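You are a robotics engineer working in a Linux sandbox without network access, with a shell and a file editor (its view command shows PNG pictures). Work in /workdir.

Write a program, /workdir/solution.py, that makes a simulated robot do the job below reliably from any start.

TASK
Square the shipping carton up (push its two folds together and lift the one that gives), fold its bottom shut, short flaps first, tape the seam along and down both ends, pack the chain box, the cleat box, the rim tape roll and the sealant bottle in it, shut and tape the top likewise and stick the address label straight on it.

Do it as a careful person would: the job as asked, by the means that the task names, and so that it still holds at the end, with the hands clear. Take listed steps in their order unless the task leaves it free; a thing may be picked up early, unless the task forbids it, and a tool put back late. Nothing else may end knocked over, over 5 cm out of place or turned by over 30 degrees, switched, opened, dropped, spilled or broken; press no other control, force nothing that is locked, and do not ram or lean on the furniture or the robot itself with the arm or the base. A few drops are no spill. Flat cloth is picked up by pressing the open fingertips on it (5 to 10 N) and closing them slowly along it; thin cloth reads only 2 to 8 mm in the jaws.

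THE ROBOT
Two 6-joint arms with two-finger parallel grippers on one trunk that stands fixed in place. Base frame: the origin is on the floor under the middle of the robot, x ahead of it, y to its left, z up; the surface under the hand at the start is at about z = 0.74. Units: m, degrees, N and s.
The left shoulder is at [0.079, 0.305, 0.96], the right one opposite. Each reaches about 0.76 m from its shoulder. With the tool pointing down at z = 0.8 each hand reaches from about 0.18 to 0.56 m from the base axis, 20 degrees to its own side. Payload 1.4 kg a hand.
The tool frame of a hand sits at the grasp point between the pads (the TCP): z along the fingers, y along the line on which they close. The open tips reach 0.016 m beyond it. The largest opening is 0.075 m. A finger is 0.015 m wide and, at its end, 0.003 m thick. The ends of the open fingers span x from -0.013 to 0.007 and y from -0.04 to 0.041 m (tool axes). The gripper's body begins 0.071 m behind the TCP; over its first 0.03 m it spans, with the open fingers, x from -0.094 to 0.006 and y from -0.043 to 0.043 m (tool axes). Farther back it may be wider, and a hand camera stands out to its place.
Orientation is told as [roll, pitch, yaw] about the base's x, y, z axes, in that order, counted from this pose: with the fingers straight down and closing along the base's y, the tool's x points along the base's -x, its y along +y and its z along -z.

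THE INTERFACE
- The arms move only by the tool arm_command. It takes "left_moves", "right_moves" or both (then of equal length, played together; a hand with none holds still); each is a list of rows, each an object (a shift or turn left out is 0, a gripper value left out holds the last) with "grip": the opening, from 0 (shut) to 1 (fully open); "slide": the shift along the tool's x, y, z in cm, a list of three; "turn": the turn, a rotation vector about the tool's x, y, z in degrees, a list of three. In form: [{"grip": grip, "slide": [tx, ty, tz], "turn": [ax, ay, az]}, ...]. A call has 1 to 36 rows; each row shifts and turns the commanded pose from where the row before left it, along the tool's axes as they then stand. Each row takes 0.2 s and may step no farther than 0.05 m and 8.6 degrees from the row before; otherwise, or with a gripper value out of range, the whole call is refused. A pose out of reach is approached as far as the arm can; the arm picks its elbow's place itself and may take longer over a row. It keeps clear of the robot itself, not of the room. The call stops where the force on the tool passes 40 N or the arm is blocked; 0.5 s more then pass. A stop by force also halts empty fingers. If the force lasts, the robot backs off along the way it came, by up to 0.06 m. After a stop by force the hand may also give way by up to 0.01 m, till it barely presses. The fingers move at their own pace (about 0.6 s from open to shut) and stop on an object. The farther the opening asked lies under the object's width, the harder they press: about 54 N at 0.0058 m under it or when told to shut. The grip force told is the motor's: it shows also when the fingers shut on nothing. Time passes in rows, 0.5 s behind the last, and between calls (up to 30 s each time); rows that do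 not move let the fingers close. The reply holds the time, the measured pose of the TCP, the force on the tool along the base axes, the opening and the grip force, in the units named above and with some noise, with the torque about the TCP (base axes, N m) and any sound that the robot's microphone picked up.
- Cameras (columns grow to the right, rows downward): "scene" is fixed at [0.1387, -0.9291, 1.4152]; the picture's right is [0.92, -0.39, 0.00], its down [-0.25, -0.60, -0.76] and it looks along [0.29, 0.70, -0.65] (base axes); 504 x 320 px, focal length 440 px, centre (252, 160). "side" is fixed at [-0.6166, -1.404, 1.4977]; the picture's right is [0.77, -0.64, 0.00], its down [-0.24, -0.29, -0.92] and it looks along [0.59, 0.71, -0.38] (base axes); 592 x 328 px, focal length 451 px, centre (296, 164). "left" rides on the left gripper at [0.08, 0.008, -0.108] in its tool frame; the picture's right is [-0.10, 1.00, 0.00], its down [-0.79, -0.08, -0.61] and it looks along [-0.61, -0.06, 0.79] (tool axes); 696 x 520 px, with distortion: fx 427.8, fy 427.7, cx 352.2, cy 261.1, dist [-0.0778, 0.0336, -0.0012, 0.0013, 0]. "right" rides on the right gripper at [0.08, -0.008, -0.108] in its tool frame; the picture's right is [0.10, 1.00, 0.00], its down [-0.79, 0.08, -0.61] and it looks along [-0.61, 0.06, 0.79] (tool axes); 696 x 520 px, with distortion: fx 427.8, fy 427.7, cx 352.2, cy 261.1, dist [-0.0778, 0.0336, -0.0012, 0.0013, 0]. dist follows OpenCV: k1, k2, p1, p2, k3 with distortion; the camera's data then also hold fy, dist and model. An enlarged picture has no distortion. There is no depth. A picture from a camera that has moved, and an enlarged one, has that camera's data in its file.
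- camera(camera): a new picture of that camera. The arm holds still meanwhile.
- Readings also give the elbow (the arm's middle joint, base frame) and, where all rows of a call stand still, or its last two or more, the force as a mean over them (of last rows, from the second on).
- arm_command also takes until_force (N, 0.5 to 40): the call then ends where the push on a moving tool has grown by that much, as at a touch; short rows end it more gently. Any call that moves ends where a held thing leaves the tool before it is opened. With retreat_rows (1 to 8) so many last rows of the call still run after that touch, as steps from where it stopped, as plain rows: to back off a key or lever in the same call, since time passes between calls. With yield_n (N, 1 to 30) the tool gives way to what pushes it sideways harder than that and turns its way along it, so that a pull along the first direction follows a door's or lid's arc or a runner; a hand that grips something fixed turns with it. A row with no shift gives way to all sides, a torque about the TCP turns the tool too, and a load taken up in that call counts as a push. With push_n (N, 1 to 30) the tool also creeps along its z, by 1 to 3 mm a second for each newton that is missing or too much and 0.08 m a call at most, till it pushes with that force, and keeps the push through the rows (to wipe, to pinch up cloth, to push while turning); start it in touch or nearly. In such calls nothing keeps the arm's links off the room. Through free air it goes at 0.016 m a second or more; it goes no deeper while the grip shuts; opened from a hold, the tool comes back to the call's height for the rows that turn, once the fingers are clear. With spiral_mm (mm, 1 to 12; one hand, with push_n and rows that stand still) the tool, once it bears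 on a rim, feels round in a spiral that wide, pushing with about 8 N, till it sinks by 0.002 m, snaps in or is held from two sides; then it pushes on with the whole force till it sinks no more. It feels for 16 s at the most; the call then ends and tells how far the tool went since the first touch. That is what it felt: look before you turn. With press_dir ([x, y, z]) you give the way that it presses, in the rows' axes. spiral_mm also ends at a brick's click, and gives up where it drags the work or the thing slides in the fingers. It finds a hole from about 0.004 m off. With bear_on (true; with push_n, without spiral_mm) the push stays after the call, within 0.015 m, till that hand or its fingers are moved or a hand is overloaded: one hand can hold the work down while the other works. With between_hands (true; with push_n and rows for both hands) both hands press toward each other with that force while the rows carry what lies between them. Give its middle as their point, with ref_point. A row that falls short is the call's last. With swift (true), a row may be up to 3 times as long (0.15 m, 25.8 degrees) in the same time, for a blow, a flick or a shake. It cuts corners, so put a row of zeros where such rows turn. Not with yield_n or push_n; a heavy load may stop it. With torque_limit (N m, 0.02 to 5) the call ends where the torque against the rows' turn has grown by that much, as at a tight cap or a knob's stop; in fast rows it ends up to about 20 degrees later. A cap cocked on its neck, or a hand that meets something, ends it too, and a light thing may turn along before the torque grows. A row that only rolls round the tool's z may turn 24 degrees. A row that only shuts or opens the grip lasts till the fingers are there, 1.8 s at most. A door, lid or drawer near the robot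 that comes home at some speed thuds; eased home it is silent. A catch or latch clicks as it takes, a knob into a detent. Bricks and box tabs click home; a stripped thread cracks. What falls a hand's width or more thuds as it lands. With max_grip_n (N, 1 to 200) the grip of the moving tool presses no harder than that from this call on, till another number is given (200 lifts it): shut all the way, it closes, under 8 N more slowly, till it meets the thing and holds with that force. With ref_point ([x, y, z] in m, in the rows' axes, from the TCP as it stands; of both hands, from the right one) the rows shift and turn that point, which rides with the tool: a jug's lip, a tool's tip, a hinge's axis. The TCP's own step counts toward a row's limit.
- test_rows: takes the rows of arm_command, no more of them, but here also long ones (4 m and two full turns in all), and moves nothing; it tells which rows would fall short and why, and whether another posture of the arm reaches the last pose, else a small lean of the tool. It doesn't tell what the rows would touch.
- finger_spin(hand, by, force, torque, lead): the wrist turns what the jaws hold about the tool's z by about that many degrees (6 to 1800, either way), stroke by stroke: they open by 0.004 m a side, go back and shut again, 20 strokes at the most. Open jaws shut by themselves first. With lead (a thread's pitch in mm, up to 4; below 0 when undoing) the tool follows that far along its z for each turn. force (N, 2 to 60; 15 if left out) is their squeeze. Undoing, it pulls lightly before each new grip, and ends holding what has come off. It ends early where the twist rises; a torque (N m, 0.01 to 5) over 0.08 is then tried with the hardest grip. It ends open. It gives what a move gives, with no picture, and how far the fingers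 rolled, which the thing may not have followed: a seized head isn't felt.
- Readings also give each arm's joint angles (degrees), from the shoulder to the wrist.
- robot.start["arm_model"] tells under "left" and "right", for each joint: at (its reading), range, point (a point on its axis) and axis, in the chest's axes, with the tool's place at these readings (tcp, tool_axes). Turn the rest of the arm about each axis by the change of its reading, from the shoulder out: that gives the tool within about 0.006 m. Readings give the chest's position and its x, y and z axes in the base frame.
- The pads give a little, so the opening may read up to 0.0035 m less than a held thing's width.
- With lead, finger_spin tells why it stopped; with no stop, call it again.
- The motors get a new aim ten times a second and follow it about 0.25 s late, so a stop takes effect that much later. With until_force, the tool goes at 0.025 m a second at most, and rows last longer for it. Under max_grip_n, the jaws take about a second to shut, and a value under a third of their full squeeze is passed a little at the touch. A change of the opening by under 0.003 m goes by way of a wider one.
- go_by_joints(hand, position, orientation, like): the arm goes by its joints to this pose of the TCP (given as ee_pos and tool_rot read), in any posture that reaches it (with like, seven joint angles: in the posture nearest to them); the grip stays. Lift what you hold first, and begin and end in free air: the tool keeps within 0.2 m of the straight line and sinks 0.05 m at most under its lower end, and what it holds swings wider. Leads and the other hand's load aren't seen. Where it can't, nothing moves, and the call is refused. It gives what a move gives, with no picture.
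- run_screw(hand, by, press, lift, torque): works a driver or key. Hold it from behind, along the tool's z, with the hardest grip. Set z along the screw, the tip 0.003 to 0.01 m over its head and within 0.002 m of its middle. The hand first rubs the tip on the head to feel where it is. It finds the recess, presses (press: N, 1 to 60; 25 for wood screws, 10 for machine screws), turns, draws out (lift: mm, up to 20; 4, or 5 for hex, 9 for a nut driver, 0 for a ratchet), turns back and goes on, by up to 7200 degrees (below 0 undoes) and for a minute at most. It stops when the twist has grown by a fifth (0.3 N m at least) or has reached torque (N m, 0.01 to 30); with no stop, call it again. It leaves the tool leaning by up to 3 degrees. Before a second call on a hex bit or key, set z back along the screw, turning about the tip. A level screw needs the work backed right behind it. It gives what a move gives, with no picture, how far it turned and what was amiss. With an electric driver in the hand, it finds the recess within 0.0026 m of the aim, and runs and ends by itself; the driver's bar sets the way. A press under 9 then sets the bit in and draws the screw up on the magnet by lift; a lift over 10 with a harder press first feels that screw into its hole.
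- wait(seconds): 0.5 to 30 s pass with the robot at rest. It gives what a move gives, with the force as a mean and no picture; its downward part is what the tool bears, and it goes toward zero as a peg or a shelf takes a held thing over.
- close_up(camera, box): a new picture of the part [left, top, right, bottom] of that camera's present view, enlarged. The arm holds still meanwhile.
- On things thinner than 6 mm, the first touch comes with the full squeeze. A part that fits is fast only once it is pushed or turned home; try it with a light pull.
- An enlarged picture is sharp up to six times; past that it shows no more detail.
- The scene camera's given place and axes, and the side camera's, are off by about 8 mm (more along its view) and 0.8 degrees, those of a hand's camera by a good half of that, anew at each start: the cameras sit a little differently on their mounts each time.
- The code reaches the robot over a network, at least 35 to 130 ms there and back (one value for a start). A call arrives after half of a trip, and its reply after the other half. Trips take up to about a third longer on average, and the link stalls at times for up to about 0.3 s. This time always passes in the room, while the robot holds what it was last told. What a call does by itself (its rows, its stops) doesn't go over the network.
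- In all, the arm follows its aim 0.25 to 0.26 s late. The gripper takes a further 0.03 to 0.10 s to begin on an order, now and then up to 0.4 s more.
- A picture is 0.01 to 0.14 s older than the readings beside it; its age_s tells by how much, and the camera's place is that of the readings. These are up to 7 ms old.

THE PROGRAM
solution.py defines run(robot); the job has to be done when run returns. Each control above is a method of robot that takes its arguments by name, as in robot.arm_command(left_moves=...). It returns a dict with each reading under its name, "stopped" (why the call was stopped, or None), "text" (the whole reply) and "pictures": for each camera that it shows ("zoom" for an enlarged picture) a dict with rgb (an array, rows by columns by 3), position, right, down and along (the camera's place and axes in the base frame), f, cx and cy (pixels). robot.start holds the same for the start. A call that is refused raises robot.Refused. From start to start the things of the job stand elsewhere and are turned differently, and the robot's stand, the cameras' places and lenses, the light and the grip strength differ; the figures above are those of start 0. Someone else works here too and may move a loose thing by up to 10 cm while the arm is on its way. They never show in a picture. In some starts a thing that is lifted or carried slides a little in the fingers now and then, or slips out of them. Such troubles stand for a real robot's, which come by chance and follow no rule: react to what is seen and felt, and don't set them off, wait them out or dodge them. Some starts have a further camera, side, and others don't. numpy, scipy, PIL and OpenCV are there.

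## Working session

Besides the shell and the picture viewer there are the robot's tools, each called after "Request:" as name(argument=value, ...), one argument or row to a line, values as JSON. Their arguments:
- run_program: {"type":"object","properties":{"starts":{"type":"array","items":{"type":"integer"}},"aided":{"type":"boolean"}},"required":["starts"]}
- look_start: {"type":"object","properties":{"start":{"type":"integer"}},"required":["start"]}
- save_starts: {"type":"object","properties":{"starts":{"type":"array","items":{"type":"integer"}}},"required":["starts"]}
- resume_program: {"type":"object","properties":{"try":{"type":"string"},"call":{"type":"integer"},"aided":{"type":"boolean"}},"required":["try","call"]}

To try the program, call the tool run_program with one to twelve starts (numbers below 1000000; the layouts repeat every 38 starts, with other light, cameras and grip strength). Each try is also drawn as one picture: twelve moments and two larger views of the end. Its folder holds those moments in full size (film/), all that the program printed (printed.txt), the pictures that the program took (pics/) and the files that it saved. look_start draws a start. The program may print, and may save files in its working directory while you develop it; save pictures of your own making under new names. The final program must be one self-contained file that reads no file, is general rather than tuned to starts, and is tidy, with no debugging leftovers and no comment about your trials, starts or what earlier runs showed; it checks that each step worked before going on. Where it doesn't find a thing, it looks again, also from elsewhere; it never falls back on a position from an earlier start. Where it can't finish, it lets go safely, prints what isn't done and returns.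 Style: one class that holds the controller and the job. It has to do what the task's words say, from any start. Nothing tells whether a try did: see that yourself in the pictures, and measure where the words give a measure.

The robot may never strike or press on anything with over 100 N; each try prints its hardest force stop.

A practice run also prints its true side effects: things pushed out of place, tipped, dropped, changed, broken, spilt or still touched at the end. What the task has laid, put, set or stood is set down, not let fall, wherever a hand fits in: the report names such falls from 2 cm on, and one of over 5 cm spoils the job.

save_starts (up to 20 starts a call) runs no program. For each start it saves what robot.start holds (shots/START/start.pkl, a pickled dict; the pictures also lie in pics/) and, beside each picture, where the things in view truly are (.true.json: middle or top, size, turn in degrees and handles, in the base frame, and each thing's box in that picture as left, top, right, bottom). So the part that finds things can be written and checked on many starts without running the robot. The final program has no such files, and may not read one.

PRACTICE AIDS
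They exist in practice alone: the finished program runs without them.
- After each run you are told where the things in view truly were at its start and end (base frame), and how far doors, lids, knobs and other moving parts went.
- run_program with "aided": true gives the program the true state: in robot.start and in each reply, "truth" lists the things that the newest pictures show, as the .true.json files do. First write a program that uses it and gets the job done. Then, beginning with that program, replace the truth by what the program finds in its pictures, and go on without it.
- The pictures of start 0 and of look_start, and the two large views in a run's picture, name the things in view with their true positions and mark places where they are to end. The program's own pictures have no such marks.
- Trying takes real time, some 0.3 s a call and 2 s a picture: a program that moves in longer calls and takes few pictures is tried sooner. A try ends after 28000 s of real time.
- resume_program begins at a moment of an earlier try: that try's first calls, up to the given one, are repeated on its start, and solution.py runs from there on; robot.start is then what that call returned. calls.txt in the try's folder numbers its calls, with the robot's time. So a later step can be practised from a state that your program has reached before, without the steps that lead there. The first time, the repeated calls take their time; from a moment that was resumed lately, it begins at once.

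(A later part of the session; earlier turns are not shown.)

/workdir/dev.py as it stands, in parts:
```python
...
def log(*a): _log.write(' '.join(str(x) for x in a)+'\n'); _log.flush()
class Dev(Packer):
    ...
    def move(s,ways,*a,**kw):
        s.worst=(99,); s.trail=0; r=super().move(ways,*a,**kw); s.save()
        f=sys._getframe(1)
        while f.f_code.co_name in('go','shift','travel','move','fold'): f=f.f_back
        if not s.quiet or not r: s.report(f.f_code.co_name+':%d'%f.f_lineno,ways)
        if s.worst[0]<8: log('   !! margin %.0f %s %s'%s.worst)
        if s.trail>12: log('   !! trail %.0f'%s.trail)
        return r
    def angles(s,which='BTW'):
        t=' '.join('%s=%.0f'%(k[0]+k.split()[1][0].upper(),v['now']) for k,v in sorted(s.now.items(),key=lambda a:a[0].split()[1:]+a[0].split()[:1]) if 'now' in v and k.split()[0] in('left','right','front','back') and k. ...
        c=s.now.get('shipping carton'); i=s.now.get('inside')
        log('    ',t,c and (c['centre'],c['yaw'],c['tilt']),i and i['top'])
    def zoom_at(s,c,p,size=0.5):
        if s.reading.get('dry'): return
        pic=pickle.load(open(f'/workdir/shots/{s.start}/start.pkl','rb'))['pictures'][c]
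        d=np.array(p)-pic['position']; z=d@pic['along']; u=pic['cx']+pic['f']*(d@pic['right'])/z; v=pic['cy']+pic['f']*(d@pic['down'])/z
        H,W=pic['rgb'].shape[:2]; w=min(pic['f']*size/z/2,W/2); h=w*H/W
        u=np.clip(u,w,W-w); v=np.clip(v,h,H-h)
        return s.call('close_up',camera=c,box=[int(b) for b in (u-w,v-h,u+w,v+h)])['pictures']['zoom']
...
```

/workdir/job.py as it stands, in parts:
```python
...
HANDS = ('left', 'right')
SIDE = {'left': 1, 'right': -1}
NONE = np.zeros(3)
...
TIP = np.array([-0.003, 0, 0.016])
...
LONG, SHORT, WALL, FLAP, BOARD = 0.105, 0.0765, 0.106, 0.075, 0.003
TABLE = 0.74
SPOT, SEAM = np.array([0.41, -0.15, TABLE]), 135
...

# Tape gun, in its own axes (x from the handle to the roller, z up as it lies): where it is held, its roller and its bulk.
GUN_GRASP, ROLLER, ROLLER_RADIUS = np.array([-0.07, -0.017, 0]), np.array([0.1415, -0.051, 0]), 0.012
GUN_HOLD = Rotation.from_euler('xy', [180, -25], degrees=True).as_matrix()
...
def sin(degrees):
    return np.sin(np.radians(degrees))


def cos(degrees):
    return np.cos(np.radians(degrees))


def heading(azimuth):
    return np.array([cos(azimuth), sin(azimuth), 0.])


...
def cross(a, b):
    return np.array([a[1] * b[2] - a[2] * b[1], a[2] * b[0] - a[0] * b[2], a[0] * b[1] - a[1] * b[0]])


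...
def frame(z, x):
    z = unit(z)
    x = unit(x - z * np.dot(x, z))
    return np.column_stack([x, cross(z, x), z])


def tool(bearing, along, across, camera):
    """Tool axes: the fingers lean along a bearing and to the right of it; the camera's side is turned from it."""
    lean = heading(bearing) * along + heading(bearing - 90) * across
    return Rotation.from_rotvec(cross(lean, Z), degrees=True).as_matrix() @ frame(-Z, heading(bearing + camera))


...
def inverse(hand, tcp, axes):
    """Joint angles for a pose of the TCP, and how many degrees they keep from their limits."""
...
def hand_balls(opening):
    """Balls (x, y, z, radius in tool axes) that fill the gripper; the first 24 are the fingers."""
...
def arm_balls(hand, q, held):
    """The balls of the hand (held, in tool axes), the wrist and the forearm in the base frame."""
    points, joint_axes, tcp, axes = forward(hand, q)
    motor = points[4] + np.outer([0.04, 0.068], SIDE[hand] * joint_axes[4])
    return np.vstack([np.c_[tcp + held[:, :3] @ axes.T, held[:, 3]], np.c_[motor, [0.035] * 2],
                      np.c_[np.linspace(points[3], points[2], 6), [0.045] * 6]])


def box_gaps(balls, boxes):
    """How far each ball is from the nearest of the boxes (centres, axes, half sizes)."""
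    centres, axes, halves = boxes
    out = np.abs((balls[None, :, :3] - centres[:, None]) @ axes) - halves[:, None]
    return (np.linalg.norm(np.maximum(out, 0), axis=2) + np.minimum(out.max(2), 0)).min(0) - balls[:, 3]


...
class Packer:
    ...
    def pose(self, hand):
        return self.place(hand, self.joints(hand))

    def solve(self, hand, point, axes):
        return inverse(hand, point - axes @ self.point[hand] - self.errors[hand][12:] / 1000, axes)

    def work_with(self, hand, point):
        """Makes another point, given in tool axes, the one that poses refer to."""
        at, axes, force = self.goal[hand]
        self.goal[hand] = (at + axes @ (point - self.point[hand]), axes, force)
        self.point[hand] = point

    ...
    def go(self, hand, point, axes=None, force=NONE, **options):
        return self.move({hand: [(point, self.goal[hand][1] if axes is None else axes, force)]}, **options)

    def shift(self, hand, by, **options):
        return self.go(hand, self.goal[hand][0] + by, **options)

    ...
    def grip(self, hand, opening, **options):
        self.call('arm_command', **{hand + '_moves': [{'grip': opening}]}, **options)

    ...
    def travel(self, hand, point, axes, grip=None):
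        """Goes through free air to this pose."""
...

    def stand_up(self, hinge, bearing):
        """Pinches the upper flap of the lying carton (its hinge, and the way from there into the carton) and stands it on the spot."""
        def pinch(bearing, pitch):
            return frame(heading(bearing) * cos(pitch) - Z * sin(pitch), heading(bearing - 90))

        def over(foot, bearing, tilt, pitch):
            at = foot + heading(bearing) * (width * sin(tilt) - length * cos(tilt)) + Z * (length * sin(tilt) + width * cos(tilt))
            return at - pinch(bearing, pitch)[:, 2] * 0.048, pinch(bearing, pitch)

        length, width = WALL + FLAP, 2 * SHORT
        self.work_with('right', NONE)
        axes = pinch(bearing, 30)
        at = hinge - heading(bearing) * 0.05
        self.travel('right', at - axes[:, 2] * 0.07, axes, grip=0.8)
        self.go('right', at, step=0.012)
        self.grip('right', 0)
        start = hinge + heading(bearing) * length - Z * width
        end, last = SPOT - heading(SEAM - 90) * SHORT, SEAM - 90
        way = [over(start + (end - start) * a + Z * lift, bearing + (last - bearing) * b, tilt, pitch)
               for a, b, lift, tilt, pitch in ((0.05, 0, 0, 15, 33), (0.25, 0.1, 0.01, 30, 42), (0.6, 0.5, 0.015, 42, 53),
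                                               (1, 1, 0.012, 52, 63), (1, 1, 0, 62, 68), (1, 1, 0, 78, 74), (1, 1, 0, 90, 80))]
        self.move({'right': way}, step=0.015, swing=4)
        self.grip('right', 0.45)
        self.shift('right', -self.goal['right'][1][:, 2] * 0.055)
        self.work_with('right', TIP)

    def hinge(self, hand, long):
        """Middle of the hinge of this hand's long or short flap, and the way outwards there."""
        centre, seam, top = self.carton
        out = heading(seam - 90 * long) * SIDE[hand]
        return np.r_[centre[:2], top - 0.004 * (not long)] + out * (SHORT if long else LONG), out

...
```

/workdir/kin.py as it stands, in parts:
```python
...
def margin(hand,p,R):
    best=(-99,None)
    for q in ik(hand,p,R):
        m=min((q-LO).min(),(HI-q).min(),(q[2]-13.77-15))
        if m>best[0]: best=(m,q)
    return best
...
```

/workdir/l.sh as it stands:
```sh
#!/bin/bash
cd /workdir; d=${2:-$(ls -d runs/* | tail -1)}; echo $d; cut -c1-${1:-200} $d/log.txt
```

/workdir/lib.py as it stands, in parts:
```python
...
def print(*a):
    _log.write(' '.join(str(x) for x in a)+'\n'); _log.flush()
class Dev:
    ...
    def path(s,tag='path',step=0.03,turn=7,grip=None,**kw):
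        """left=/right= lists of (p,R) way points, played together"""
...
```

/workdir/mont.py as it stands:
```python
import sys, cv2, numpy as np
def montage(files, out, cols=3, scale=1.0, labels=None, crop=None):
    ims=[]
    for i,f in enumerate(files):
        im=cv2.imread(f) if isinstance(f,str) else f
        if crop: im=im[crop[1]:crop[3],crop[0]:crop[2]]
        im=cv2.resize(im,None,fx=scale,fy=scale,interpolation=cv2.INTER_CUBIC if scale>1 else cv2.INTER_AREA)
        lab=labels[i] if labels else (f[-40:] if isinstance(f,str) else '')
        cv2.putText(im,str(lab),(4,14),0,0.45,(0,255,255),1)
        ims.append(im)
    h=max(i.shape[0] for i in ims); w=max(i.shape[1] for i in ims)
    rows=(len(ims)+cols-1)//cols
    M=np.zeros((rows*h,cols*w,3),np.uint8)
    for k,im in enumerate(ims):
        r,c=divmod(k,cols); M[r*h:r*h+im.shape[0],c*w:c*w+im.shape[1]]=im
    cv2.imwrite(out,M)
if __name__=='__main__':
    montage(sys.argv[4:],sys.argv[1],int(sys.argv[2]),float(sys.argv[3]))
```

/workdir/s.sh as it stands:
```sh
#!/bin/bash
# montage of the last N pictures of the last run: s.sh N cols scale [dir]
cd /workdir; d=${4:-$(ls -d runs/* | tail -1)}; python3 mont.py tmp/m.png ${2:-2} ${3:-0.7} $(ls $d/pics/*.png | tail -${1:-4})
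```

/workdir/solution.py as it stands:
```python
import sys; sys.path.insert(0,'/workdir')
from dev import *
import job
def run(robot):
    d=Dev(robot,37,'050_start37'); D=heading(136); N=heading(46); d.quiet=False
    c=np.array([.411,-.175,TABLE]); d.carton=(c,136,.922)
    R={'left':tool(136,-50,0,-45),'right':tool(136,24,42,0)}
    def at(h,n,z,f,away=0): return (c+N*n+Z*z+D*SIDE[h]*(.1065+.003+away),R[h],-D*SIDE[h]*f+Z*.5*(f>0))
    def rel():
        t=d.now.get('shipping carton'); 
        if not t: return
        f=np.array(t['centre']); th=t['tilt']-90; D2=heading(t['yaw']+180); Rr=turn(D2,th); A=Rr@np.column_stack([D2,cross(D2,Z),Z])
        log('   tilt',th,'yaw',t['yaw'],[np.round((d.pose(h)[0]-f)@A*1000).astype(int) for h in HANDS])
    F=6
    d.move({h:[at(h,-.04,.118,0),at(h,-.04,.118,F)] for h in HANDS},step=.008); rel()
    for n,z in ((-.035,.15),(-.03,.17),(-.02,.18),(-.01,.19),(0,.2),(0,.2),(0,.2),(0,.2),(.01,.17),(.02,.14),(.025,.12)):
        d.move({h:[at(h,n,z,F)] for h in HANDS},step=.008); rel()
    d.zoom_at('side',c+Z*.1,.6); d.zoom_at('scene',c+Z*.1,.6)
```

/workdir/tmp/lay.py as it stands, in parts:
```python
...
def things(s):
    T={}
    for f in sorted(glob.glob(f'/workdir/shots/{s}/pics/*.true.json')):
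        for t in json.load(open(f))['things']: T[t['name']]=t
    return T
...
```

```bash
cd /workdir; ./l.sh 260; ./s.sh 2 2 1
```

```text
runs/052_start37
resumed 285.3 285.3
[135 287s] run:15 |l [0.304 -0.127 0.86 ] e[-1 1 2] a0 F[6 -6 -1] w0 |r [0.463 -0.283 0.858] e[1 -3 0] a1 F[-4 5 0] w0
   tilt 0 yaw -44.0 [array([107,  34,  -9]), array([-116,   33,  -11])]
[136 289s] run:17 |l [0.306 -0.121 0.881] e[-2 3 -9] a1 F[3 -3 2] w0 |r [0.463 -0.279 0.887] e[-2 -3 -3] a0 F[-4 5 0] w0
   tilt 10 yaw -43.0 [array([106,  35,  -6]), array([-116,   26,   -1])]
[137 290s] run:17 |l [0.309 -0.119 0.902] e[-3 2 -8] a1 F[4 -4 2] w0 |r [0.468 -0.276 0.907] e[-1 -3 -3] a0 F[-4 5 0] w0
   tilt 22 yaw -43.0 [array([107,  34,  -5]), array([-116,   26,   -2])]
[138 291s] run:17 |l [0.315 -0.111 0.911] e[-3 2 -9] a1 F[4 -4 1] w0 |r [0.475 -0.268 0.919] e[-1 -2 -1] a0 F[-4 5 0] w0
   tilt 34 yaw -43.0 [array([107,  33,  -4]), array([-117,   25,    0])]
[139 292s] run:17 |l [0.322 -0.104 0.921] e[-3 2 -9] a1 F[4 -4 2] w0 |r [0.482 -0.261 0.93 ] e[-1 -3 0] a0 F[-4 5 0] w0
   tilt 81 yaw -47.0 [array([108,  21,  -9]), array([-116,   14,    2])]
[140 293s] run:17 |l [0.329 -0.098 0.932] e[-4 1 -8] a1 F[4 -4 1] w0 |r [0.49 -0.253 0.941] e[0 -2 1] a1 F[-5 5 0] w0
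   tilt 86 yaw -44.0 [array([108,  23,  -1]), array([-116,   14,    0])]
[141 294s] run:17 |l [0.328 -0.098 0.931] e[-4 1 -9] a1 F[4 -4 1] w0 |r [0.49 -0.253 0.941] e[0 -2 1] a1 F[-4 5 0] w0
   tilt 86 yaw -44.0 [array([108,  24,  -1]), array([-115,   14,    0])]
[142 294s] run:17 |l [0.328 -0.098 0.932] e[-4 1 -8] a1 F[4 -4 1] w0 |r [0.49 -0.253 0.941] e[0 -2 1] a1 F[-4 5 0] w0
   tilt 86 yaw -44.0 [array([108,  23,  -1]), array([-115,   14,    0])]
[143 295s] run:17 |l [0.328 -0.098 0.932] e[-4 1 -8] a1 F[4 -4 1] w0 |r [0.49 -0.253 0.941] e[0 -2 1] a1 F[-4 5 0] w0
   tilt 86 yaw -44.0 [array([108,  23,  -1]), array([-115,   14,    0])]
[144 297s] run:17 |l [0.337 -0.09 0.91 ] e[-2 1 0] a1 F[6 -6 -1] w0 |r [0.498 -0.246 0.913] e[1 -2 3] a1 F[-5 5 0] w0
   tilt 84 yaw -45.0 [array([109,  21,  -3]), array([-114,   18,    1])]
[145 298s] run:17 |l [0.343 -0.084 0.88 ] e[-4 1 0] a1 F[7 -6 -2] w0 |r [0.504 -0.238 0.884] e[1 -1 4] a1 F[-5 5 0] w0
   tilt 86 yaw -44.0 [array([109,  22,  -3]), array([-115,   18,   -1])]
[146 299s] run:17 |l [0.347 -0.082 0.864] e[-2 -1 4] a0 F[7 -6 -2] w0 |r [0.509 -0.235 0.866] e[2 -2 6] a1 F[-5 5 -1] w0
   tilt 90 yaw -44.0 [array([107,  31,  -2]), array([-116,   29,    1])]
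```

```bash
cd /workdir; cat > tmp/opt5.py <<'E'
import sys; sys.path.insert(0,'/workdir')
from job import *
from scipy.optimize import least_squares
HB=hand_balls(0)
def cost(v,h,psi,verbose=False):
    res=[]; worst={}; D=heading(psi); N=heading(psi-90)
    for c in ((.41,-.15),(.40,-.18)):
      for n,z in ((-.02,.082),(0,.15),(.02,.1)):
        P=np.r_[c,TABLE]+N*n+Z*z; tip=P+D*SIDE[h]*.111
        box=(np.array([P,[.6,0,TABLE-.05]]),np.array([np.column_stack([D,N,Z]),np.eye(3)]),np.array([[.108,.13,.13],[.45,1.5,.05]]))
        R=tool(psi,*v[:3])
        q,m=inverse(h,tip-R@TIP,R); B=arm_balls(h,q,HB); g=box_gaps(B,box)
        vals=dict(m=m,body=g[24:].min()*1e3,fing=np.delete(g[:24],[0,12]).min()*1e3)
        res+=[max(25-m,0),max(25-vals['body'],0),2*max(6-vals['fing'],0)]
        for kk,vv in vals.items(): worst[kk]=min(worst.get(kk,999),round(vv))
        worst['xmax']=max(worst.get('xmax',0),round(((B[:,0]+B[:,3])-(B[:,2]-TABLE)*.577).max()*1e3))
    if verbose: print(h,psi,np.round(v).astype(int).tolist(),worst)
    return np.array(res)
if __name__=='__main__':
  for psi in (135,):
    for h,x0s in (('left',[(-50,0,-45),(-45,0,0),(-50,0,90),(-50,0,-90)]),('right',[(35,30,136),(35,30,90),(35,30,0),(35,30,45),(35,30,-45),(35,30,-90)])):
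        for x0 in x0s:
            x0=np.array(x0,float); o=least_squares(lambda x:np.r_[cost(x,h,psi),.05*(x-x0)],x0,max_nfev=30,x_scale=10); cost(o.x,h,psi,True)
    cost((-50,0,-45),'left',135,True); cost((24,42,0),'right',135,True)
E
python3 tmp/opt5.py
```

```text
left 135 [-54, -15, -69] {'m': 36, 'body': 34, 'fing': 6, 'xmax': 282}
left 135 [-69, -8, -39] {'m': 25, 'body': 42, 'fing': 6, 'xmax': 281}
left 135 [-51, 0, 85] {'m': 25, 'body': 34, 'fing': 7, 'xmax': 296}
left 135 [-50, 0, -90] {'m': 39, 'body': 37, 'fing': 8, 'xmax': 277}
right 135 [38, 52, 69] {'m': 15, 'body': 21, 'fing': 10, 'xmax': 502}
right 135 [38, 52, 68] {'m': 15, 'body': 21, 'fing': 10, 'xmax': 501}
right 135 [37, 41, -40] {'m': 14, 'body': 20, 'fing': 11, 'xmax': 508}
right 135 [38, 52, 68] {'m': 15, 'body': 21, 'fing': 10, 'xmax': 501}
right 135 [35, 37, -41] {'m': 14, 'body': 20, 'fing': 10, 'xmax': 505}
right 135 [38, 46, -39] {'m': 15, 'body': 20, 'fing': 11, 'xmax': 511}
left 135 [-50, 0, -45] {'m': 46, 'body': 7, 'fing': -3, 'xmax': 278}
right 135 [24, 42, 0] {'m': 33, 'body': -26, 'fing': 7, 'xmax': 501}
```

```bash
cd /workdir; python3 - <<'E'
s=open('solution.py').read()
s=s.replace("R={'left':tool(136,-50,0,-45),'right':tool(136,24,42,0)}","R={'left':tool(136,-50,0,-90),'right':tool(136,35,39,-41)}")
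a=s.index("    F=6")
s=s[:a]+'''    F=6; pn,ph=-.015,.084
    for h in HANDS: d.travel(h,*at(h,pn,ph,0,.02)[:2])
    d.move({h:[at(h,pn,ph,0),at(h,pn,ph,F)] for h in HANDS},step=.008); rel()
    for n,z in ((-.01,.1),(0,.115),(.01,.13),(.015,.15),(.015,.15),(.015,.15),(.02,.13),(.025,.11),(.025,.095)):
        d.move({h:[at(h,n,z,F)] for h in HANDS},step=.008); rel(); log(d.now.get('inside'))
    d.zoom_at('side',c+Z*.1,.6); d.zoom_at('scene',c+Z*.1,.6)
'''
open('solution.py','w').write(s)
E
```

```text
(no output)
```

Request:
resume_program(
  try="050_start37",
  call=157,
  aided=true,
)

```text
start 37: the program ran to its end; ended at 301 s after 14 calls; force stops 0; side effects: carton right is still touched; carton left is still touched; carton right top is still touched; picture: runs/053_start37/film.png
truly, at the start (base frame, m): shipping carton middle [0.515, -0.165, 0.742], turned -90.0 degrees; chain box middle [0.539, 0.225, 0.754], turned -13.0 degrees; shipping carton inside top [0.468, -0.165, 0.818], turned -90.0 degrees; cleat box middle [0.376, 0.013, 0.753], turned -174.0 degrees; rim tape roll middle [0.598, -0.029, 0.753], turned -8.0 degrees; sealant bottle middle [0.329, 0.147, 0.777], turned -115.0 degrees; address label middle [0.59, 0.11, 0.815], turned -90.0 degrees; shipping carton front bottom flap middle [0.424, -0.165, 0.742], turned to 0.0 degrees (shut 90.0, open 0.0); shipping carton left bottom flap middle [0.428, -0.135, 0.748], turned to 0.0 degrees (shut 90.0, open 0.0); shipping carton back bottom flap middle [0.424, -0.315, 0.751], turned to 0.0 degrees (shut 90.0, open 0.0); shipping carton right bottom flap middle [0.428, -0.345, 0.744], turned to -0.0 degrees (shut 90.0, open 0.0); shipping carton left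 wall middle [0.515, -0.135, 0.748], turned to 2.0 degrees (shut 90.0, open 0.0); shipping carton back wall middle [0.515, -0.315, 0.751], turned to 178.0 degrees (shut 90.0, open 0.0); shipping carton right wall middle [0.515, -0.345, 0.744], turned to 2.0 degrees (shut 90.0, open 0.0); pad pin middle [0.465, 0.348, 0.766], turned 14.0 degrees; shipping carton left top flap middle [0.602, -0.135, 0.748], turned to 0.0 degrees (shut 90.0, open 0.0)
truly, at the end (base frame, m): shipping carton middle [0.48, -0.115, 0.898], turned -42.0 degrees; chain box middle [0.539, 0.225, 0.754], turned -13.0 degrees; rim tape roll middle [0.6, 0.01, 0.753], turned -5.0 degrees; sealant bottle middle [0.329, 0.147, 0.777], turned -115.0 degrees; address label middle [0.59, 0.11, 0.815], turned -90.0 degrees; shipping carton right top flap middle [0.484, -0.274, 0.885], turned to 0.0 degrees (shut 90.0, open 0.0); shipping carton left wall middle [0.374, -0.078, 0.835], turned to 87.4 degrees (shut 90.0, open 0.0); shipping carton left top flap middle [0.326, -0.131, 0.884], turned to 0.8 degrees (shut 90.0, open 0.0); shipping carton right wall middle [0.532, -0.221, 0.835], turned to 87.4 degrees (shut 90.0, open 0.0); shipping carton left bottom flap middle [0.43, -0.073, 0.808], turned to 89.9 degrees (shut 90.0, open 0.0); shipping carton right bottom flap middle [0.531, -0.166, 0.805], turned to 89.9 degrees (shut 90.0, open 0.0); shipping carton front top flap middle [0.429, -0.171, 0.949], turned to 1.1 degrees (shut 90.0, open 0.0); shipping carton front bottom flap middle [0.495, -0.099, 0.836], turned to 90.2 degrees (shut 90.0, open 0.0); shipping carton back top flap middle [0.376, -0.239, 0.824], turned to 1.0 degrees (shut 90.0, open 0.0); shipping carton back wall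 middle [0.426, -0.184, 0.772], turned to 92.6 degrees (shut 90.0, open 0.0); shipping carton back bottom flap middle [0.47, -0.136, 0.773], turned to 90.2 degrees (shut 90.0, open 0.0)
truly, parts that move: shipping carton front bottom flap turns from 90 (shut) to 0 (open) degrees: 0 at the start, 0 to 90.3 on the way, 90.2 at the end; shipping carton left bottom flap turns from 90 (shut) to 0 (open) degrees: 0 at the start, 0 to 91.2 on the way, 89.9 at the end; shipping carton back bottom flap turns from 90 (shut) to 0 (open) degrees: 0 at the start, 0 to 90.3 on the way, 90.2 at the end; shipping carton right bottom flap turns from 90 (shut) to 0 (open) degrees: -0 at the start, -0 to 90 on the way, 89.9 at the end; shipping carton left wall turns from 90 (shut) to 0 (open) degrees: 2 at the start, 2 to 87.4 on the way, 87.4 at the end; shipping carton back wall turns from 90 (shut) to 0 (open) degrees: 178 at the start, 92.6 to 178 on the way, 92.6 at the end; shipping carton right wall turns from 90 (shut) to 0 (open) degrees: 2 at the start, 2 to 87.4 on the way, 87.4 at the end; shipping carton left top flap turns from 90 (shut) to 0 (open) degrees: 0 at the start, 0 to 0.8 on the way, 0.8 at the end
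```

```bash
cd /workdir; ./l.sh 200; ./s.sh 2 2 1
```

```text
runs/053_start37
resumed 285.3 285.3
[135 288s] run:15 |l [0.307 -0.097 0.825] e[-1 -1 1] a1 F[1 -1 -1] w0
[136 290s] run:15 |r [0.493 -0.277 0.825] e[-1 -1 1] a1 F[0 1 0] w0
[137 292s] run:16 |l [0.321 -0.111 0.826] e[-1 -1 2] a1 F[5 -5 -1] w0 |r [0.478 -0.263 0.824] e[-1 -1 0] a0 F[-4 5 0] w0
   tilt 0 yaw -44.0 [array([104,  59, -44]), array([-115,   59,  -46])]
[138 293s] run:18 |l [0.323 -0.107 0.836] e[-2 0 -4] a0 F[4 -4 1] w0 |r [0.48 -0.259 0.838] e[-3 0 -2] a1 F[-4 4 1] w0
   tilt 5 yaw -44.0 [array([103,  60, -45]), array([-116,   59,  -43])]
{'name': 'shipping carton inside', 'top': [0.413, -0.159, 0.926], 'size': [0.198, 0.138], 'yaw': -44.0}
[139 294s] run:18 |l [0.33 -0.1 0.851] e[-2 -1 -4] a0 F[4 -4 1] w0 |r [0.487 -0.252 0.854] e[-2 -1 -1] a1 F[-5 5 0] w0
   tilt 16 yaw -44.0 [array([102,  61, -44]), array([-117,   60,  -41])]
{'name': 'shipping carton inside', 'top': [0.43, -0.141, 0.934], 'size': [0.198, 0.138], 'yaw': -44.0}
[140 295s] run:18 |l [0.337 -0.094 0.867] e[-2 -2 -3] a0 F[5 -4 0] w0 |r [0.495 -0.245 0.869] e[-2 -1 -1] a1 F[-4 5 0] w0
   tilt 33 yaw -44.0 [array([102,  61, -44]), array([-117,   61,  -41])]
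{'name': 'shipping carton inside', 'top': [0.453, -0.119, 0.934], 'size': [0.198, 0.138], 'yaw': -44.0}
[141 296s] run:18 |l [0.341 -0.088 0.885] e[-2 0 -5] a0 F[4 -4 1] w0 |r [0.498 -0.24 0.89 ] e[-2 0 0] a1 F[-4 4 0] w0
   tilt 59 yaw -45.0 [array([105, -19, -61]), array([-114,  -22,  -55])]
None
[142 297s] run:18 |l [0.341 -0.088 0.885] e[-1 0 -5] a0 F[4 -4 1] w0 |r [0.498 -0.24 0.89 ] e[-2 1 0] a1 F[-4 4 0] w0
   tilt 59 yaw -45.0 [array([104, -19, -61]), array([-114,  -22,  -55])]
None
[143 298s] run:18 |l [0.341 -0.088 0.885] e[-1 0 -5] a0 F[4 -4 1] w0 |r [0.498 -0.24 0.89 ] e[-2 1 0] a1 F[-4 4 0] w0
   tilt 59 yaw -45.0 [array([104, -19, -61]), array([-114,  -22,  -55])]
None
[144 299s] run:18 |l [0.347 -0.09 0.884] e[1 -6 14] a2 F[8 -7 -4] w0 |r [0.508 -0.237 0.888] e[4 0 18] a3 F[-5 6 -3] w0
   tilt 57 yaw -43.0 [array([105, -21, -60]), array([-112,  -23,  -55])]
None
[145 300s] run:18 |l [0.355 -0.092 0.883] e[6 -11 33] a5 F[11 -10 -7] w0 |r [0.519 -0.234 0.887] e[12 -1 37] a7 F[-6 7 -6] w0
   tilt 55 yaw -42.0 [array([105, -24, -61]), array([-112,  -25,  -55])]
None
[146 301s] run:18 |l [0.359 -0.092 0.871] e[10 -11 36] a6 F[11 -10 -8] w0 |r [0.524 -0.234 0.884] e[16 -1 49] a9 F[-6 7 -8] w0
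   tilt 55 yaw -42.0 [array([105, -14, -68]), array([-112,  -23,  -57])]
None
```

View /workdir/tmp/m.png

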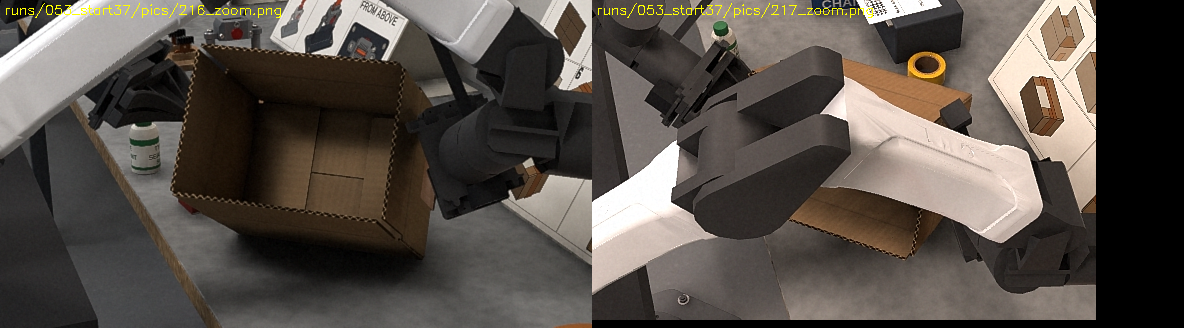

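```bash
cd /workdir; python3 - <<'E'
s=open('solution.py').read()
a=s.index("    F=6")
s=s[:a]+'''    F=6; pn,ph=0,.086
    for h in HANDS: d.travel(h,*at(h,pn,ph,0,.02)[:2])
    d.move({h:[at(h,pn,ph,0),at(h,pn,ph,F)] for h in HANDS},step=.008); rel()
    for n,z in ((.01,.105),(.02,.13),(.01,.165),(0,.165),(0,.165),(0,.165),(0,.13),(0,.11),(0,.09)):
        d.move({h:[at(h,n,z,F)] for h in HANDS},step=.008); d.angles('T')
    d.move({h:[at(h,0,.092,0),at(h,0,.1,0,.02)] for h in HANDS},step=.008); d.angles('T')
    d.zoom_at('side',c+Z*.1,.6); d.zoom_at('scene',c+Z*.1,.6)
'''
open('solution.py','w').write(s)
E
```

```text
(no output)
```

Request:
resume_program(
  try="050_start37",
  call=157,
  aided=true,
)

```text
start 37: the program ran to its end; ended at 305 s after 15 calls; force stops 0; side effects: none; picture: runs/054_start37/film.png
truly, at the start (base frame, m): shipping carton middle [0.515, -0.165, 0.742], turned -90.0 degrees; chain box middle [0.539, 0.225, 0.754], turned -13.0 degrees; shipping carton inside top [0.468, -0.165, 0.818], turned -90.0 degrees; cleat box middle [0.376, 0.013, 0.753], turned -174.0 degrees; rim tape roll middle [0.598, -0.029, 0.753], turned -8.0 degrees; sealant bottle middle [0.329, 0.147, 0.777], turned -115.0 degrees; address label middle [0.59, 0.11, 0.815], turned -90.0 degrees; shipping carton front bottom flap middle [0.424, -0.165, 0.742], turned to 0.0 degrees (shut 90.0, open 0.0); shipping carton left bottom flap middle [0.428, -0.135, 0.748], turned to 0.0 degrees (shut 90.0, open 0.0); shipping carton back bottom flap middle [0.424, -0.315, 0.751], turned to 0.0 degrees (shut 90.0, open 0.0); shipping carton right bottom flap middle [0.428, -0.345, 0.744], turned to -0.0 degrees (shut 90.0,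 open 0.0); shipping carton left wall middle [0.515, -0.135, 0.748], turned to 2.0 degrees (shut 90.0, open 0.0); shipping carton back wall middle [0.515, -0.315, 0.751], turned to 178.0 degrees (shut 90.0, open 0.0); shipping carton right wall middle [0.515, -0.345, 0.744], turned to 2.0 degrees (shut 90.0, open 0.0); pad pin middle [0.465, 0.348, 0.766], turned 14.0 degrees; shipping carton left top flap middle [0.602, -0.135, 0.748], turned to 0.0 degrees (shut 90.0, open 0.0)
truly, at the end (base frame, m): shipping carton middle [0.357, -0.224, 0.869], turned -42.0 degrees; chain box middle [0.539, 0.225, 0.754], turned -13.0 degrees; rim tape roll middle [0.6, 0.01, 0.753], turned -5.0 degrees; sealant bottle middle [0.329, 0.147, 0.777], turned -115.0 degrees; address label middle [0.59, 0.11, 0.815], turned -90.0 degrees; shipping carton right wall middle [0.49, -0.242, 0.869], turned to 87.4 degrees (shut 90.0, open 0.0); shipping carton left wall middle [0.332, -0.097, 0.869], turned to 87.4 degrees (shut 90.0, open 0.0); shipping carton left top flap middle [0.333, -0.098, 0.782], turned to 0.8 degrees (shut 90.0, open 0.0); shipping carton right top flap middle [0.49, -0.242, 0.782], turned to -0.0 degrees (shut 90.0, open 0.0); shipping carton right bottom flap middle [0.463, -0.215, 0.918], turned to 89.9 degrees (shut 90.0, open 0.0); shipping carton left bottom flap middle [0.359, -0.124, 0.917], turned to 91.2 degrees (shut 90.0, open 0.0); shipping carton front bottom flap middle [0.383, -0.196, 0.922], turned to 90.2 degrees (shut 90.0, open 0.0); shipping carton back bottom flap middle [0.44, -0.143, 0.922], turned to 90.1 degrees (shut 90.0, open 0.0); shipping carton back wall middle [0.465, -0.115, 0.869], turned to 92.6 degrees (shut 90.0, open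 0.0); shipping carton front top flap middle [0.358, -0.223, 0.778], turned to 1.1 degrees (shut 90.0, open 0.0); carton leaflet middle [0.779, -0.24, 0.873], turned -90.0 degrees
truly, parts that move: shipping carton front bottom flap turns from 90 (shut) to 0 (open) degrees: 0 at the start, 0 to 90.3 on the way, 90.2 at the end; shipping carton left bottom flap turns from 90 (shut) to 0 (open) degrees: 0 at the start, 0 to 91.2 on the way, 91.2 at the end; shipping carton back bottom flap turns from 90 (shut) to 0 (open) degrees: 0 at the start, 0 to 90.3 on the way, 90.1 at the end; shipping carton right bottom flap turns from 90 (shut) to 0 (open) degrees: -0 at the start, -0 to 90 on the way, 89.9 at the end; shipping carton left wall turns from 90 (shut) to 0 (open) degrees: 2 at the start, 2 to 87.4 on the way, 87.4 at the end; shipping carton back wall turns from 90 (shut) to 0 (open) degrees: 178 at the start, 92.6 to 178 on the way, 92.6 at the end; shipping carton right wall turns from 90 (shut) to 0 (open) degrees: 2 at the start, 2 to 87.4 on the way, 87.4 at the end; shipping carton left top flap turns from 90 (shut) to 0 (open) degrees: 0 at the start, 0 to 0.8 on the way, 0.8 at the end
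```

```bash
cd /workdir; ./l.sh 200; ./s.sh 2 2 1
```

```text
runs/054_start37
resumed 285.3 285.3
[135 288s] run:15 |l [0.317 -0.087 0.828] e[-1 -2 2] a0 F[1 -1 -1] w0
[136 291s] run:15 |r [0.503 -0.267 0.827] e[-1 -2 1] a1 F[0 1 0] w0
[137 292s] run:16 |l [0.332 -0.1 0.828] e[0 -1 2] a1 F[5 -4 0] w0 |r [0.489 -0.253 0.824] e[-1 -2 -2] a1 F[-5 5 1] w0
   tilt 0 yaw -44.0 [array([104,  75, -41]), array([-115,   73,  -45])]
[138 294s] run:18 |l [0.338 -0.093 0.841] e[-2 -1 -4] a0 F[4 -4 1] w0 |r [0.494 -0.246 0.843] e[-3 -2 -2] a1 F[-5 5 1] w0
     fT=1 lT=1 rT=-0 ([0.359, -0.218, 0.885], -43.0, 90) [0.411, -0.162, 0.931]
[139 295s] run:18 |l [0.344 -0.084 0.863] e[-2 0 -7] a1 F[3 -3 2] w0 |r [0.5 -0.237 0.868] e[-4 0 -2] a1 F[-3 5 0] w0
     fT=1 lT=1 rT=-0 ([0.365, -0.21, 0.908], -43.0, 90) [0.416, -0.153, 0.955]
[140 296s] run:18 |l [0.338 -0.091 0.896] e[-1 1 -9] a1 F[2 -3 2] w0 |r [0.495 -0.242 0.904] e[-2 1 -1] a1 F[-4 4 0] w0
     fT=1 lT=1 rT=-0 ([0.359, -0.216, 0.942], -43.0, 90) [0.409, -0.158, 0.989]
[141 297s] run:18 |l [0.33 -0.099 0.902] e[-2 0 -3] a0 F[4 -4 1] w0 |r [0.489 -0.25 0.906] e[-1 1 1] a1 F[-4 4 0] w0
     fT=1 lT=1 rT=-0 ([0.353, -0.224, 0.946], -43.0, 90) [0.404, -0.166, 0.993]
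[142 298s] run:18 |l [0.33 -0.099 0.902] e[-2 0 -3] a1 F[4 -4 1] w0 |r [0.489 -0.25 0.905] e[-1 1 0] a1 F[-4 4 0] w0
     fT=1 lT=1 rT=-0 ([0.353, -0.224, 0.946], -43.0, 90) [0.404, -0.166, 0.993]
[143 299s] run:18 |l [0.33 -0.099 0.902] e[-2 0 -3] a1 F[4 -4 1] w0 |r [0.489 -0.25 0.905] e[-1 1 0] a1 F[-4 4 0] w0
     fT=1 lT=1 rT=-0 ([0.353, -0.224, 0.946], -43.0, 90) [0.404, -0.166, 0.993]
[144 300s] run:18 |l [0.33 -0.099 0.869] e[-2 0 -1] a1 F[5 -5 0] w0 |r [0.489 -0.249 0.875] e[-1 2 5] a1 F[-5 4 0] w0
     fT=1 lT=1 rT=-0 ([0.353, -0.224, 0.915], -43.0, 90) [0.404, -0.166, 0.962]
[145 302s] run:18 |l [0.33 -0.099 0.85 ] e[-2 0 0] a0 F[6 -5 0] w0 |r [0.489 -0.249 0.854] e[-1 2 4] a1 F[-5 4 0] w0
     fT=1 lT=1 rT=-0 ([0.354, -0.224, 0.895], -43.0, 90) [0.404, -0.166, 0.942]
[146 303s] run:18 |l [0.331 -0.099 0.829] e[-1 0 -1] a0 F[5 -4 0] w0 |r [0.489 -0.25 0.834] e[-1 1 4] a1 F[-5 4 0] w0
     fT=1 lT=1 rT=-0 ([0.354, -0.224, 0.875], -43.0, 90) [0.405, -0.166, 0.922]
[147 305s] run:19 |l [0.318 -0.084 0.835] e[0 1 -5] a1 F[-2 1 2] w0 |r [0.503 -0.264 0.842] e[-1 1 2] a0 F[0 0 0] w0
     fT=1 lT=1 rT=-0 ([0.357, -0.224, 0.869], -42.0, 90) [0.409, -0.167, 0.916]
```

View /workdir/tmp/m.png

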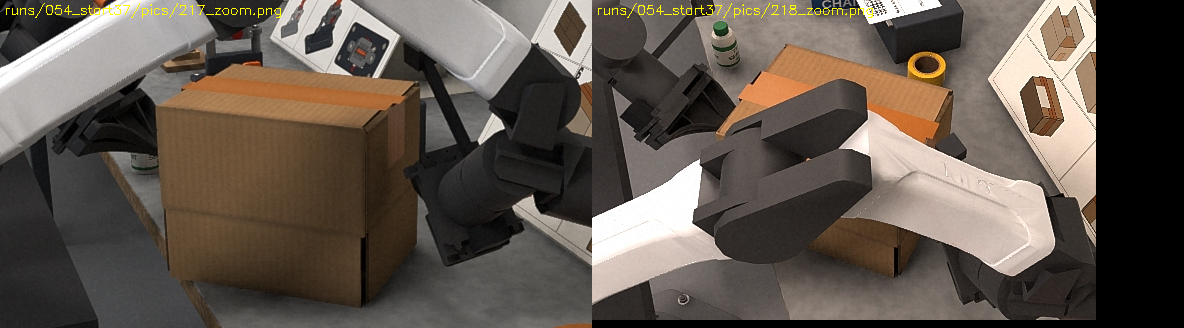

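```bash
cd /workdir
cat > tmp/opt6.py <<'E'
import sys; sys.path.insert(0,'/workdir')
from job import *
from scipy.optimize import least_squares
HB=hand_balls(0)
def cost(v,h,psi,verbose=False):
    res=[]; worst={}; D=heading(psi); N=heading(psi-90)
    for c in ((.41,-.15),(.40,-.17)):
      for n,z,up in ((-.04,.118,.07),(0,.2,.07),(-.01,.052,.105),(.02,.12,.14),(.026,.086,.1)):
        P=np.r_[c,TABLE]+N*n+Z*z; tip=P+D*SIDE[h]*.111
        box=(np.array([P+Z*(up-.15),[.6,0,TABLE-.05]]),np.array([np.column_stack([D,N,Z]),np.eye(3)]),np.array([[.108,.13,.15],[.45,1.5,.05]]))
        R=tool(psi,*v[:3])
        q,m=inverse(h,tip-R@TIP,R); B=arm_balls(h,q,HB); g=box_gaps(B,box)
        vals=dict(m=m,body=g[24:].min()*1e3,fing=np.delete(g[:24],[0,12]).min()*1e3)
        res+=[max(25-m,0),max(25-vals['body'],0),2*max(6-vals['fing'],0)]
        for kk,vv in vals.items(): worst[kk]=min(worst.get(kk,999),round(vv))
    if verbose: print(h,psi,np.round(v).astype(int).tolist(),worst)
    return np.array(res)
if __name__=='__main__':
  for psi in (135,120):
    for h,x0s in (('left',[(-50,0,-70),(-50,0,90)]),('right',[(35,30,90),(35,30,0),(35,30,-45),(35,30,-90)])):
        for x0 in x0s:
            x0=np.array(x0,float); o=least_squares(lambda x:np.r_[cost(x,h,psi),.05*(x-x0)],x0,max_nfev=30,x_scale=10); cost(o.x,h,psi,True)
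  for b in (45,30,15):
    for c in ((.43,-.155),(.46,-.15),(.46,-.12)):
      for pitch in (30,40):
        hinge=np.r_[c,.895]-heading(b)*.053; R=frame(heading(b)*cos(pitch)-Z*sin(pitch),heading(b-90)); at=hinge-heading(b)*.05
        print(b,c,pitch,[(np.round(q).astype(int).tolist(),round(m)) for q,m in (inverse('right',at-R[:,2]*k,R) for k in (0,.06))])
E
python3 tmp/opt6.py
```

```text
left 135 [-52, -5, -78] {'m': 39, 'body': 33, 'fing': 6}
left 135 [-51, 0, 83] {'m': 25, 'body': 33, 'fing': 6}
right 135 [37, 54, 68] {'m': 12, 'body': 20, 'fing': 10}
right 135 [37, 42, -43] {'m': 9, 'body': 19, 'fing': 9}
right 135 [37, 42, -43] {'m': 9, 'body': 19, 'fing': 9}
right 135 [37, 42, -43] {'m': 9, 'body': 19, 'fing': 9}
left 120 [-50, 0, -83] {'m': 28, 'body': 32, 'fing': 6}
left 120 [-50, 0, 90] {'m': 35, 'body': 37, 'fing': 8}
right 120 [43, 46, 83] {'m': 25, 'body': 25, 'fing': 13}
right 120 [39, 37, -41] {'m': 24, 'body': 25, 'fing': 12}
right 120 [39, 37, -41] {'m': 24, 'body': 25, 'fing': 12}
right 120 [40, 36, -44] {'m': 23, 'body': 25, 'fing': 13}
45 (0.43, -0.155) 30 [([1, -19, 170, -22, 53, -116], 2), ([-15, -39, 166, 12, 41, -131], -13)]
45 (0.43, -0.155) 40 [([4, -21, 161, -2, 60, -119], -1), ([-8, -38, 157, 25, 52, -130], -12)]
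45 (0.46, -0.15) 30 [([2, -9, 164, -27, 54, -115], 3), ([-11, -29, 164, 1, 44, -126], -8)]
45 (0.46, -0.15) 40 [([5, -12, 156, -6, 61, -118], 0), ([-5, -28, 154, 17, 54, -127], -9)]
45 (0.46, -0.12) 30 [([11, -8, 164, -32, 61, -109], 9), ([0, -31, 166, -6, 52, -117], 1)]
45 (0.46, -0.12) 40 [([13, -11, 156, -10, 66, -112], 6), ([5, -29, 155, 12, 61, -118], 0)]
30 (0.43, -0.155) 30 [([24, -24, 175, -31, 85, -93], 0), ([21, -65, 175, 11, 82, -95], 0)]
30 (0.43, -0.155) 40 [([25, -27, 166, -9, 86, -93], 9), ([22, -52, 164, 19, 84, -95], 11)]
30 (0.46, -0.15) 30 [([21, -13, 170, -37, 83, -94], 5), ([18, -47, 173, -6, 80, -96], 2)]
30 (0.46, -0.15) 40 [([22, -17, 161, -14, 84, -95], 14), ([20, -40, 161, 10, 82, -97], 14)]
30 (0.46, -0.12) 30 [([30, -9, 167, -38, 90, -90], 8), ([30, -40, 171, -11, 90, -90], 4)]
30 (0.46, -0.12) 40 [([30, -13, 158, -16, 90, -90], 17), ([30, -35, 159, 6, 90, -90], 16)]
15 (0.43, -0.155) 30 [([46, -15, 170, -31, 116, -73], 5), ([58, -43, 170, 1, 126, -65], 5)]
15 (0.43, -0.155) 40 [([43, -18, 161, -9, 111, -71], 14), ([52, -39, 159, 16, 117, -64], 16)]
15 (0.46, -0.15) 30 [([41, -7, 165, -35, 112, -77], 10), ([49, -33, 168, -10, 119, -71], 7)]
15 (0.46, -0.15) 40 [([39, -11, 156, -13, 108, -74], 19), ([45, -31, 157, 8, 112, -70], 18)]
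15 (0.46, -0.12) 30 [([47, -2, 160, -34, 117, -73], 15), ([55, -24, 164, -13, 124, -67], 11)]
15 (0.46, -0.12) 40 [([44, -6, 152, -12, 112, -70], 23), ([51, -23, 153, 7, 117, -65], 22)]
```

```bash
cd /workdir; python3 - <<'E'
s=open('job.py').read()
a=s.index("    def stand_up("); b=s.index("    def hinge(")
s=s[:a]+'''    def stand_up(self, hinge, bearing, length):
        """Pinches the upper flap of the lying carton (its hinge, and the way from there to the far end) and stands it on the spot."""
        def way(side, first):
            poses = []
            for a, b, lift, tilt, pitch in STANDING_UP:
                along = heading(bearing + (SEAM - 90 - bearing) * b)
                axes = frame(along * cos(max(pitch, first)) - Z * sin(max(pitch, first)), cross(along, Z) * side)
                at = (start + (end - start) * a + along * (width * sin(tilt) - length * cos(tilt))
                      + Z * (lift + length * sin(tilt) + width * cos(tilt)))
                poses.append((at - (axes[:, 2] if tilt else along) * 0.048, axes))
            return [(poses[0][0] - poses[0][1][:, 2] * 0.06, poses[0][1]), *poses]

        width = 2 * SHORT
        start, end = hinge + heading(bearing) * length - Z * width, SPOT - heading(SEAM - 90) * SHORT
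        self.work_with('right', NONE)
        poses = max((way(side, first) for first in (30, 35, 40) for side in (1, -1)), key=lambda w: min(self.margin('right', w), 12))
        self.travel('right', *poses[0], grip=0.8)
        self.go('right', *poses[1], step=0.012)
        self.grip('right', 0)
        self.move({'right': poses[2:]}, step=0.015, swing=4)
        self.grip('right', 0.45)
        self.shift('right', -self.goal['right'][1][:, 2] * 0.055)
        self.work_with('right', TIP)

    def lay_down(self):
        """Takes the carton between two fingertips, off its middle, so that it swings onto its side as it is lifted."""
        def pivot(hand, across, height, force, away=0.):
            out = heading(seam) * SIDE[hand]
            return (centre + heading(seam - 90) * across + Z * height + out * (LONG + 0.004 + away),
                    tool(seam, *PIVOT_LEANS[hand]), -out * force)

        centre, seam, _ = self.carton
        for hand in HANDS:
            self.travel(hand, *pivot(hand, -0.04, 0.118, 0, 0.025)[:2], grip=0)
        self.move({hand: [pivot(hand, *stage) for stage in LAYING_DOWN] for hand in HANDS}, step=0.007)

'''+s[b:]
s=s.replace('''
# Tape gun, in its own''','''PIVOT_LEANS = {'left': (-50, 0, -45), 'right': (24, 42, 0)}

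# Standing up: share of the way and of the turn, lift, tilt of the carton, pitch of the hand.
STANDING_UP = ((0, 0, 0, 0, 30), (0.05, 0, 0, 15, 33), (0.25, 0.1, 0.01, 30, 42), (0.6, 0.5, 0.015, 42, 53),
               (1, 1, 0.012, 52, 63), (1, 1, 0, 62, 68), (1, 1, 0, 78, 74), (1, 1, 0, 90, 80))
# Laying down: the fingertips' place across the seam, their height, their squeeze and their distance from the walls.
LAYING_DOWN = ((-0.04, 0.118, 0), (-0.04, 0.118, 6), (-0.03, 0.17, 6), (-0.015, 0.2, 6), (0.015, 0.195, 6), (0.03, 0.116, 6),
               (0.03, 0.118, 0), (0.03, 0.13, 0, 0.03))

# Tape gun, in its own''')
s=s.replace('''    def work_with(self''','''    def margin(self, hand, poses):
        return min(self.solve(hand, *pose[:2])[1] for pose in poses)

    def work_with(self''')
open('job.py','w').write(s)
E
cat > solution.py <<'E'
import sys; sys.path.insert(0,'/workdir')
from dev import *
import job
def run(robot):
    d=Dev(robot,37,'050_start37'); D=heading(136); N=heading(46); d.quiet=False
    c=np.array([.411,-.175,TABLE]); d.carton=(c,136,.922)
    d.lay_down(); d.angles('T')
    d.carton=None; d.things['lying']=(c+N*.002+Z*.078,frame(Z,D),np.array([.108,.092,.078]))
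    d.travel('left',[.3,.2,.98],tool(-20,0,0,180))
    d.stand_up(c+N*(.03-.043)+Z*.154,46,WALL); d.angles('T'); del d.things['lying']
    d.zoom_at('side',c+Z*.1,.6); d.zoom_at('scene',c+Z*.1,.6)
E
```

```text
(no output)
```

Request:
resume_program(
  try="050_start37",
  call=157,
  aided=true,
)

```text
start 37: the program ran to its end; ended at 317 s after 13 calls; force stops 0; side effects: none; picture: runs/055_start37/film.png
truly, at the start (base frame, m): shipping carton middle [0.515, -0.165, 0.742], turned -90.0 degrees; chain box middle [0.539, 0.225, 0.754], turned -13.0 degrees; shipping carton inside top [0.468, -0.165, 0.818], turned -90.0 degrees; cleat box middle [0.376, 0.013, 0.753], turned -174.0 degrees; rim tape roll middle [0.598, -0.029, 0.753], turned -8.0 degrees; sealant bottle middle [0.329, 0.147, 0.777], turned -115.0 degrees; address label middle [0.59, 0.11, 0.815], turned -90.0 degrees; shipping carton front bottom flap middle [0.424, -0.165, 0.742], turned to 0.0 degrees (shut 90.0, open 0.0); shipping carton left bottom flap middle [0.428, -0.135, 0.748], turned to 0.0 degrees (shut 90.0, open 0.0); shipping carton back bottom flap middle [0.424, -0.315, 0.751], turned to 0.0 degrees (shut 90.0, open 0.0); shipping carton right bottom flap middle [0.428, -0.345, 0.744], turned to -0.0 degrees (shut 90.0, open 0.0); shipping carton left wall middle [0.515, -0.135, 0.748], turned to 2.0 degrees (shut 90.0, open 0.0); shipping carton back wall middle [0.515, -0.315, 0.751], turned to 178.0 degrees (shut 90.0, open 0.0); shipping carton right wall middle [0.515, -0.345, 0.744], turned to 2.0 degrees (shut 90.0, open 0.0); pad pin middle [0.465, 0.348, 0.766], turned 14.0 degrees; shipping carton left top flap middle [0.602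, -0.135, 0.748], turned to 0.0 degrees (shut 90.0, open 0.0)
truly, at the end (base frame, m): shipping carton middle [0.457, -0.1, 0.795], turned -47.0 degrees; chain box middle [0.539, 0.225, 0.754], turned -13.0 degrees; shipping carton inside top [0.401, -0.152, 0.748], turned -47.0 degrees; rim tape roll middle [0.6, 0.01, 0.753], turned -5.0 degrees; sealant bottle middle [0.329, 0.147, 0.777], turned -115.0 degrees; address label middle [0.59, 0.11, 0.815], turned -90.0 degrees; shipping carton front top flap middle [0.456, -0.1, 0.886], turned to 1.5 degrees (shut 90.0, open 0.0); shipping carton left top flap middle [0.33, -0.077, 0.882], turned to 0.8 degrees (shut 90.0, open 0.0); shipping carton right top flap middle [0.476, -0.232, 0.882], turned to -0.0 degrees (shut 90.0, open 0.0); shipping carton back top flap middle [0.35, -0.209, 0.886], turned to 1.0 degrees (shut 90.0, open 0.0); shipping carton left wall middle [0.33, -0.077, 0.795], turned to 87.4 degrees (shut 90.0, open 0.0); shipping carton right wall middle [0.476, -0.233, 0.795], turned to 87.4 degrees (shut 90.0, open 0.0); shipping carton back wall middle [0.349, -0.21, 0.795], turned to 92.6 degrees (shut 90.0, open 0.0); shipping carton front bottom flap middle [0.429, -0.126, 0.742], turned to 90.2 degrees (shut 90.0, open 0.0); shipping carton left bottom flap middle [0.357, -0.103, 0.746], turned to 89.9 degrees (shut 90.0, open 0.0); shipping carton right bottom flap middle [0.449, -0.206, 0.746], turned to 89.9 degrees (shut 90.0, open 0.0)
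truly, parts that move: shipping carton front bottom flap turns from 90 (shut) to 0 (open) degrees: 0 at the start, 0 to 90.3 on the way, 90.2 at the end; shipping carton left bottom flap turns from 90 (shut) to 0 (open) degrees: 0 at the start, 0 to 91.2 on the way, 89.9 at the end; shipping carton back bottom flap turns from 90 (shut) to 0 (open) degrees: 0 at the start, 0 to 90.3 on the way, 90.1 at the end; shipping carton right bottom flap turns from 90 (shut) to 0 (open) degrees: -0 at the start, -0 to 90 on the way, 89.9 at the end; shipping carton left wall turns from 90 (shut) to 0 (open) degrees: 2 at the start, 2 to 87.4 on the way, 87.4 at the end; shipping carton back wall turns from 90 (shut) to 0 (open) degrees: 178 at the start, 92.6 to 178 on the way, 92.6 at the end; shipping carton right wall turns from 90 (shut) to 0 (open) degrees: 2 at the start, 2 to 87.4 on the way, 87.4 at the end; shipping carton left top flap turns from 90 (shut) to 0 (open) degrees: 0 at the start, 0 to 0.8 on the way, 0.8 at the end
```

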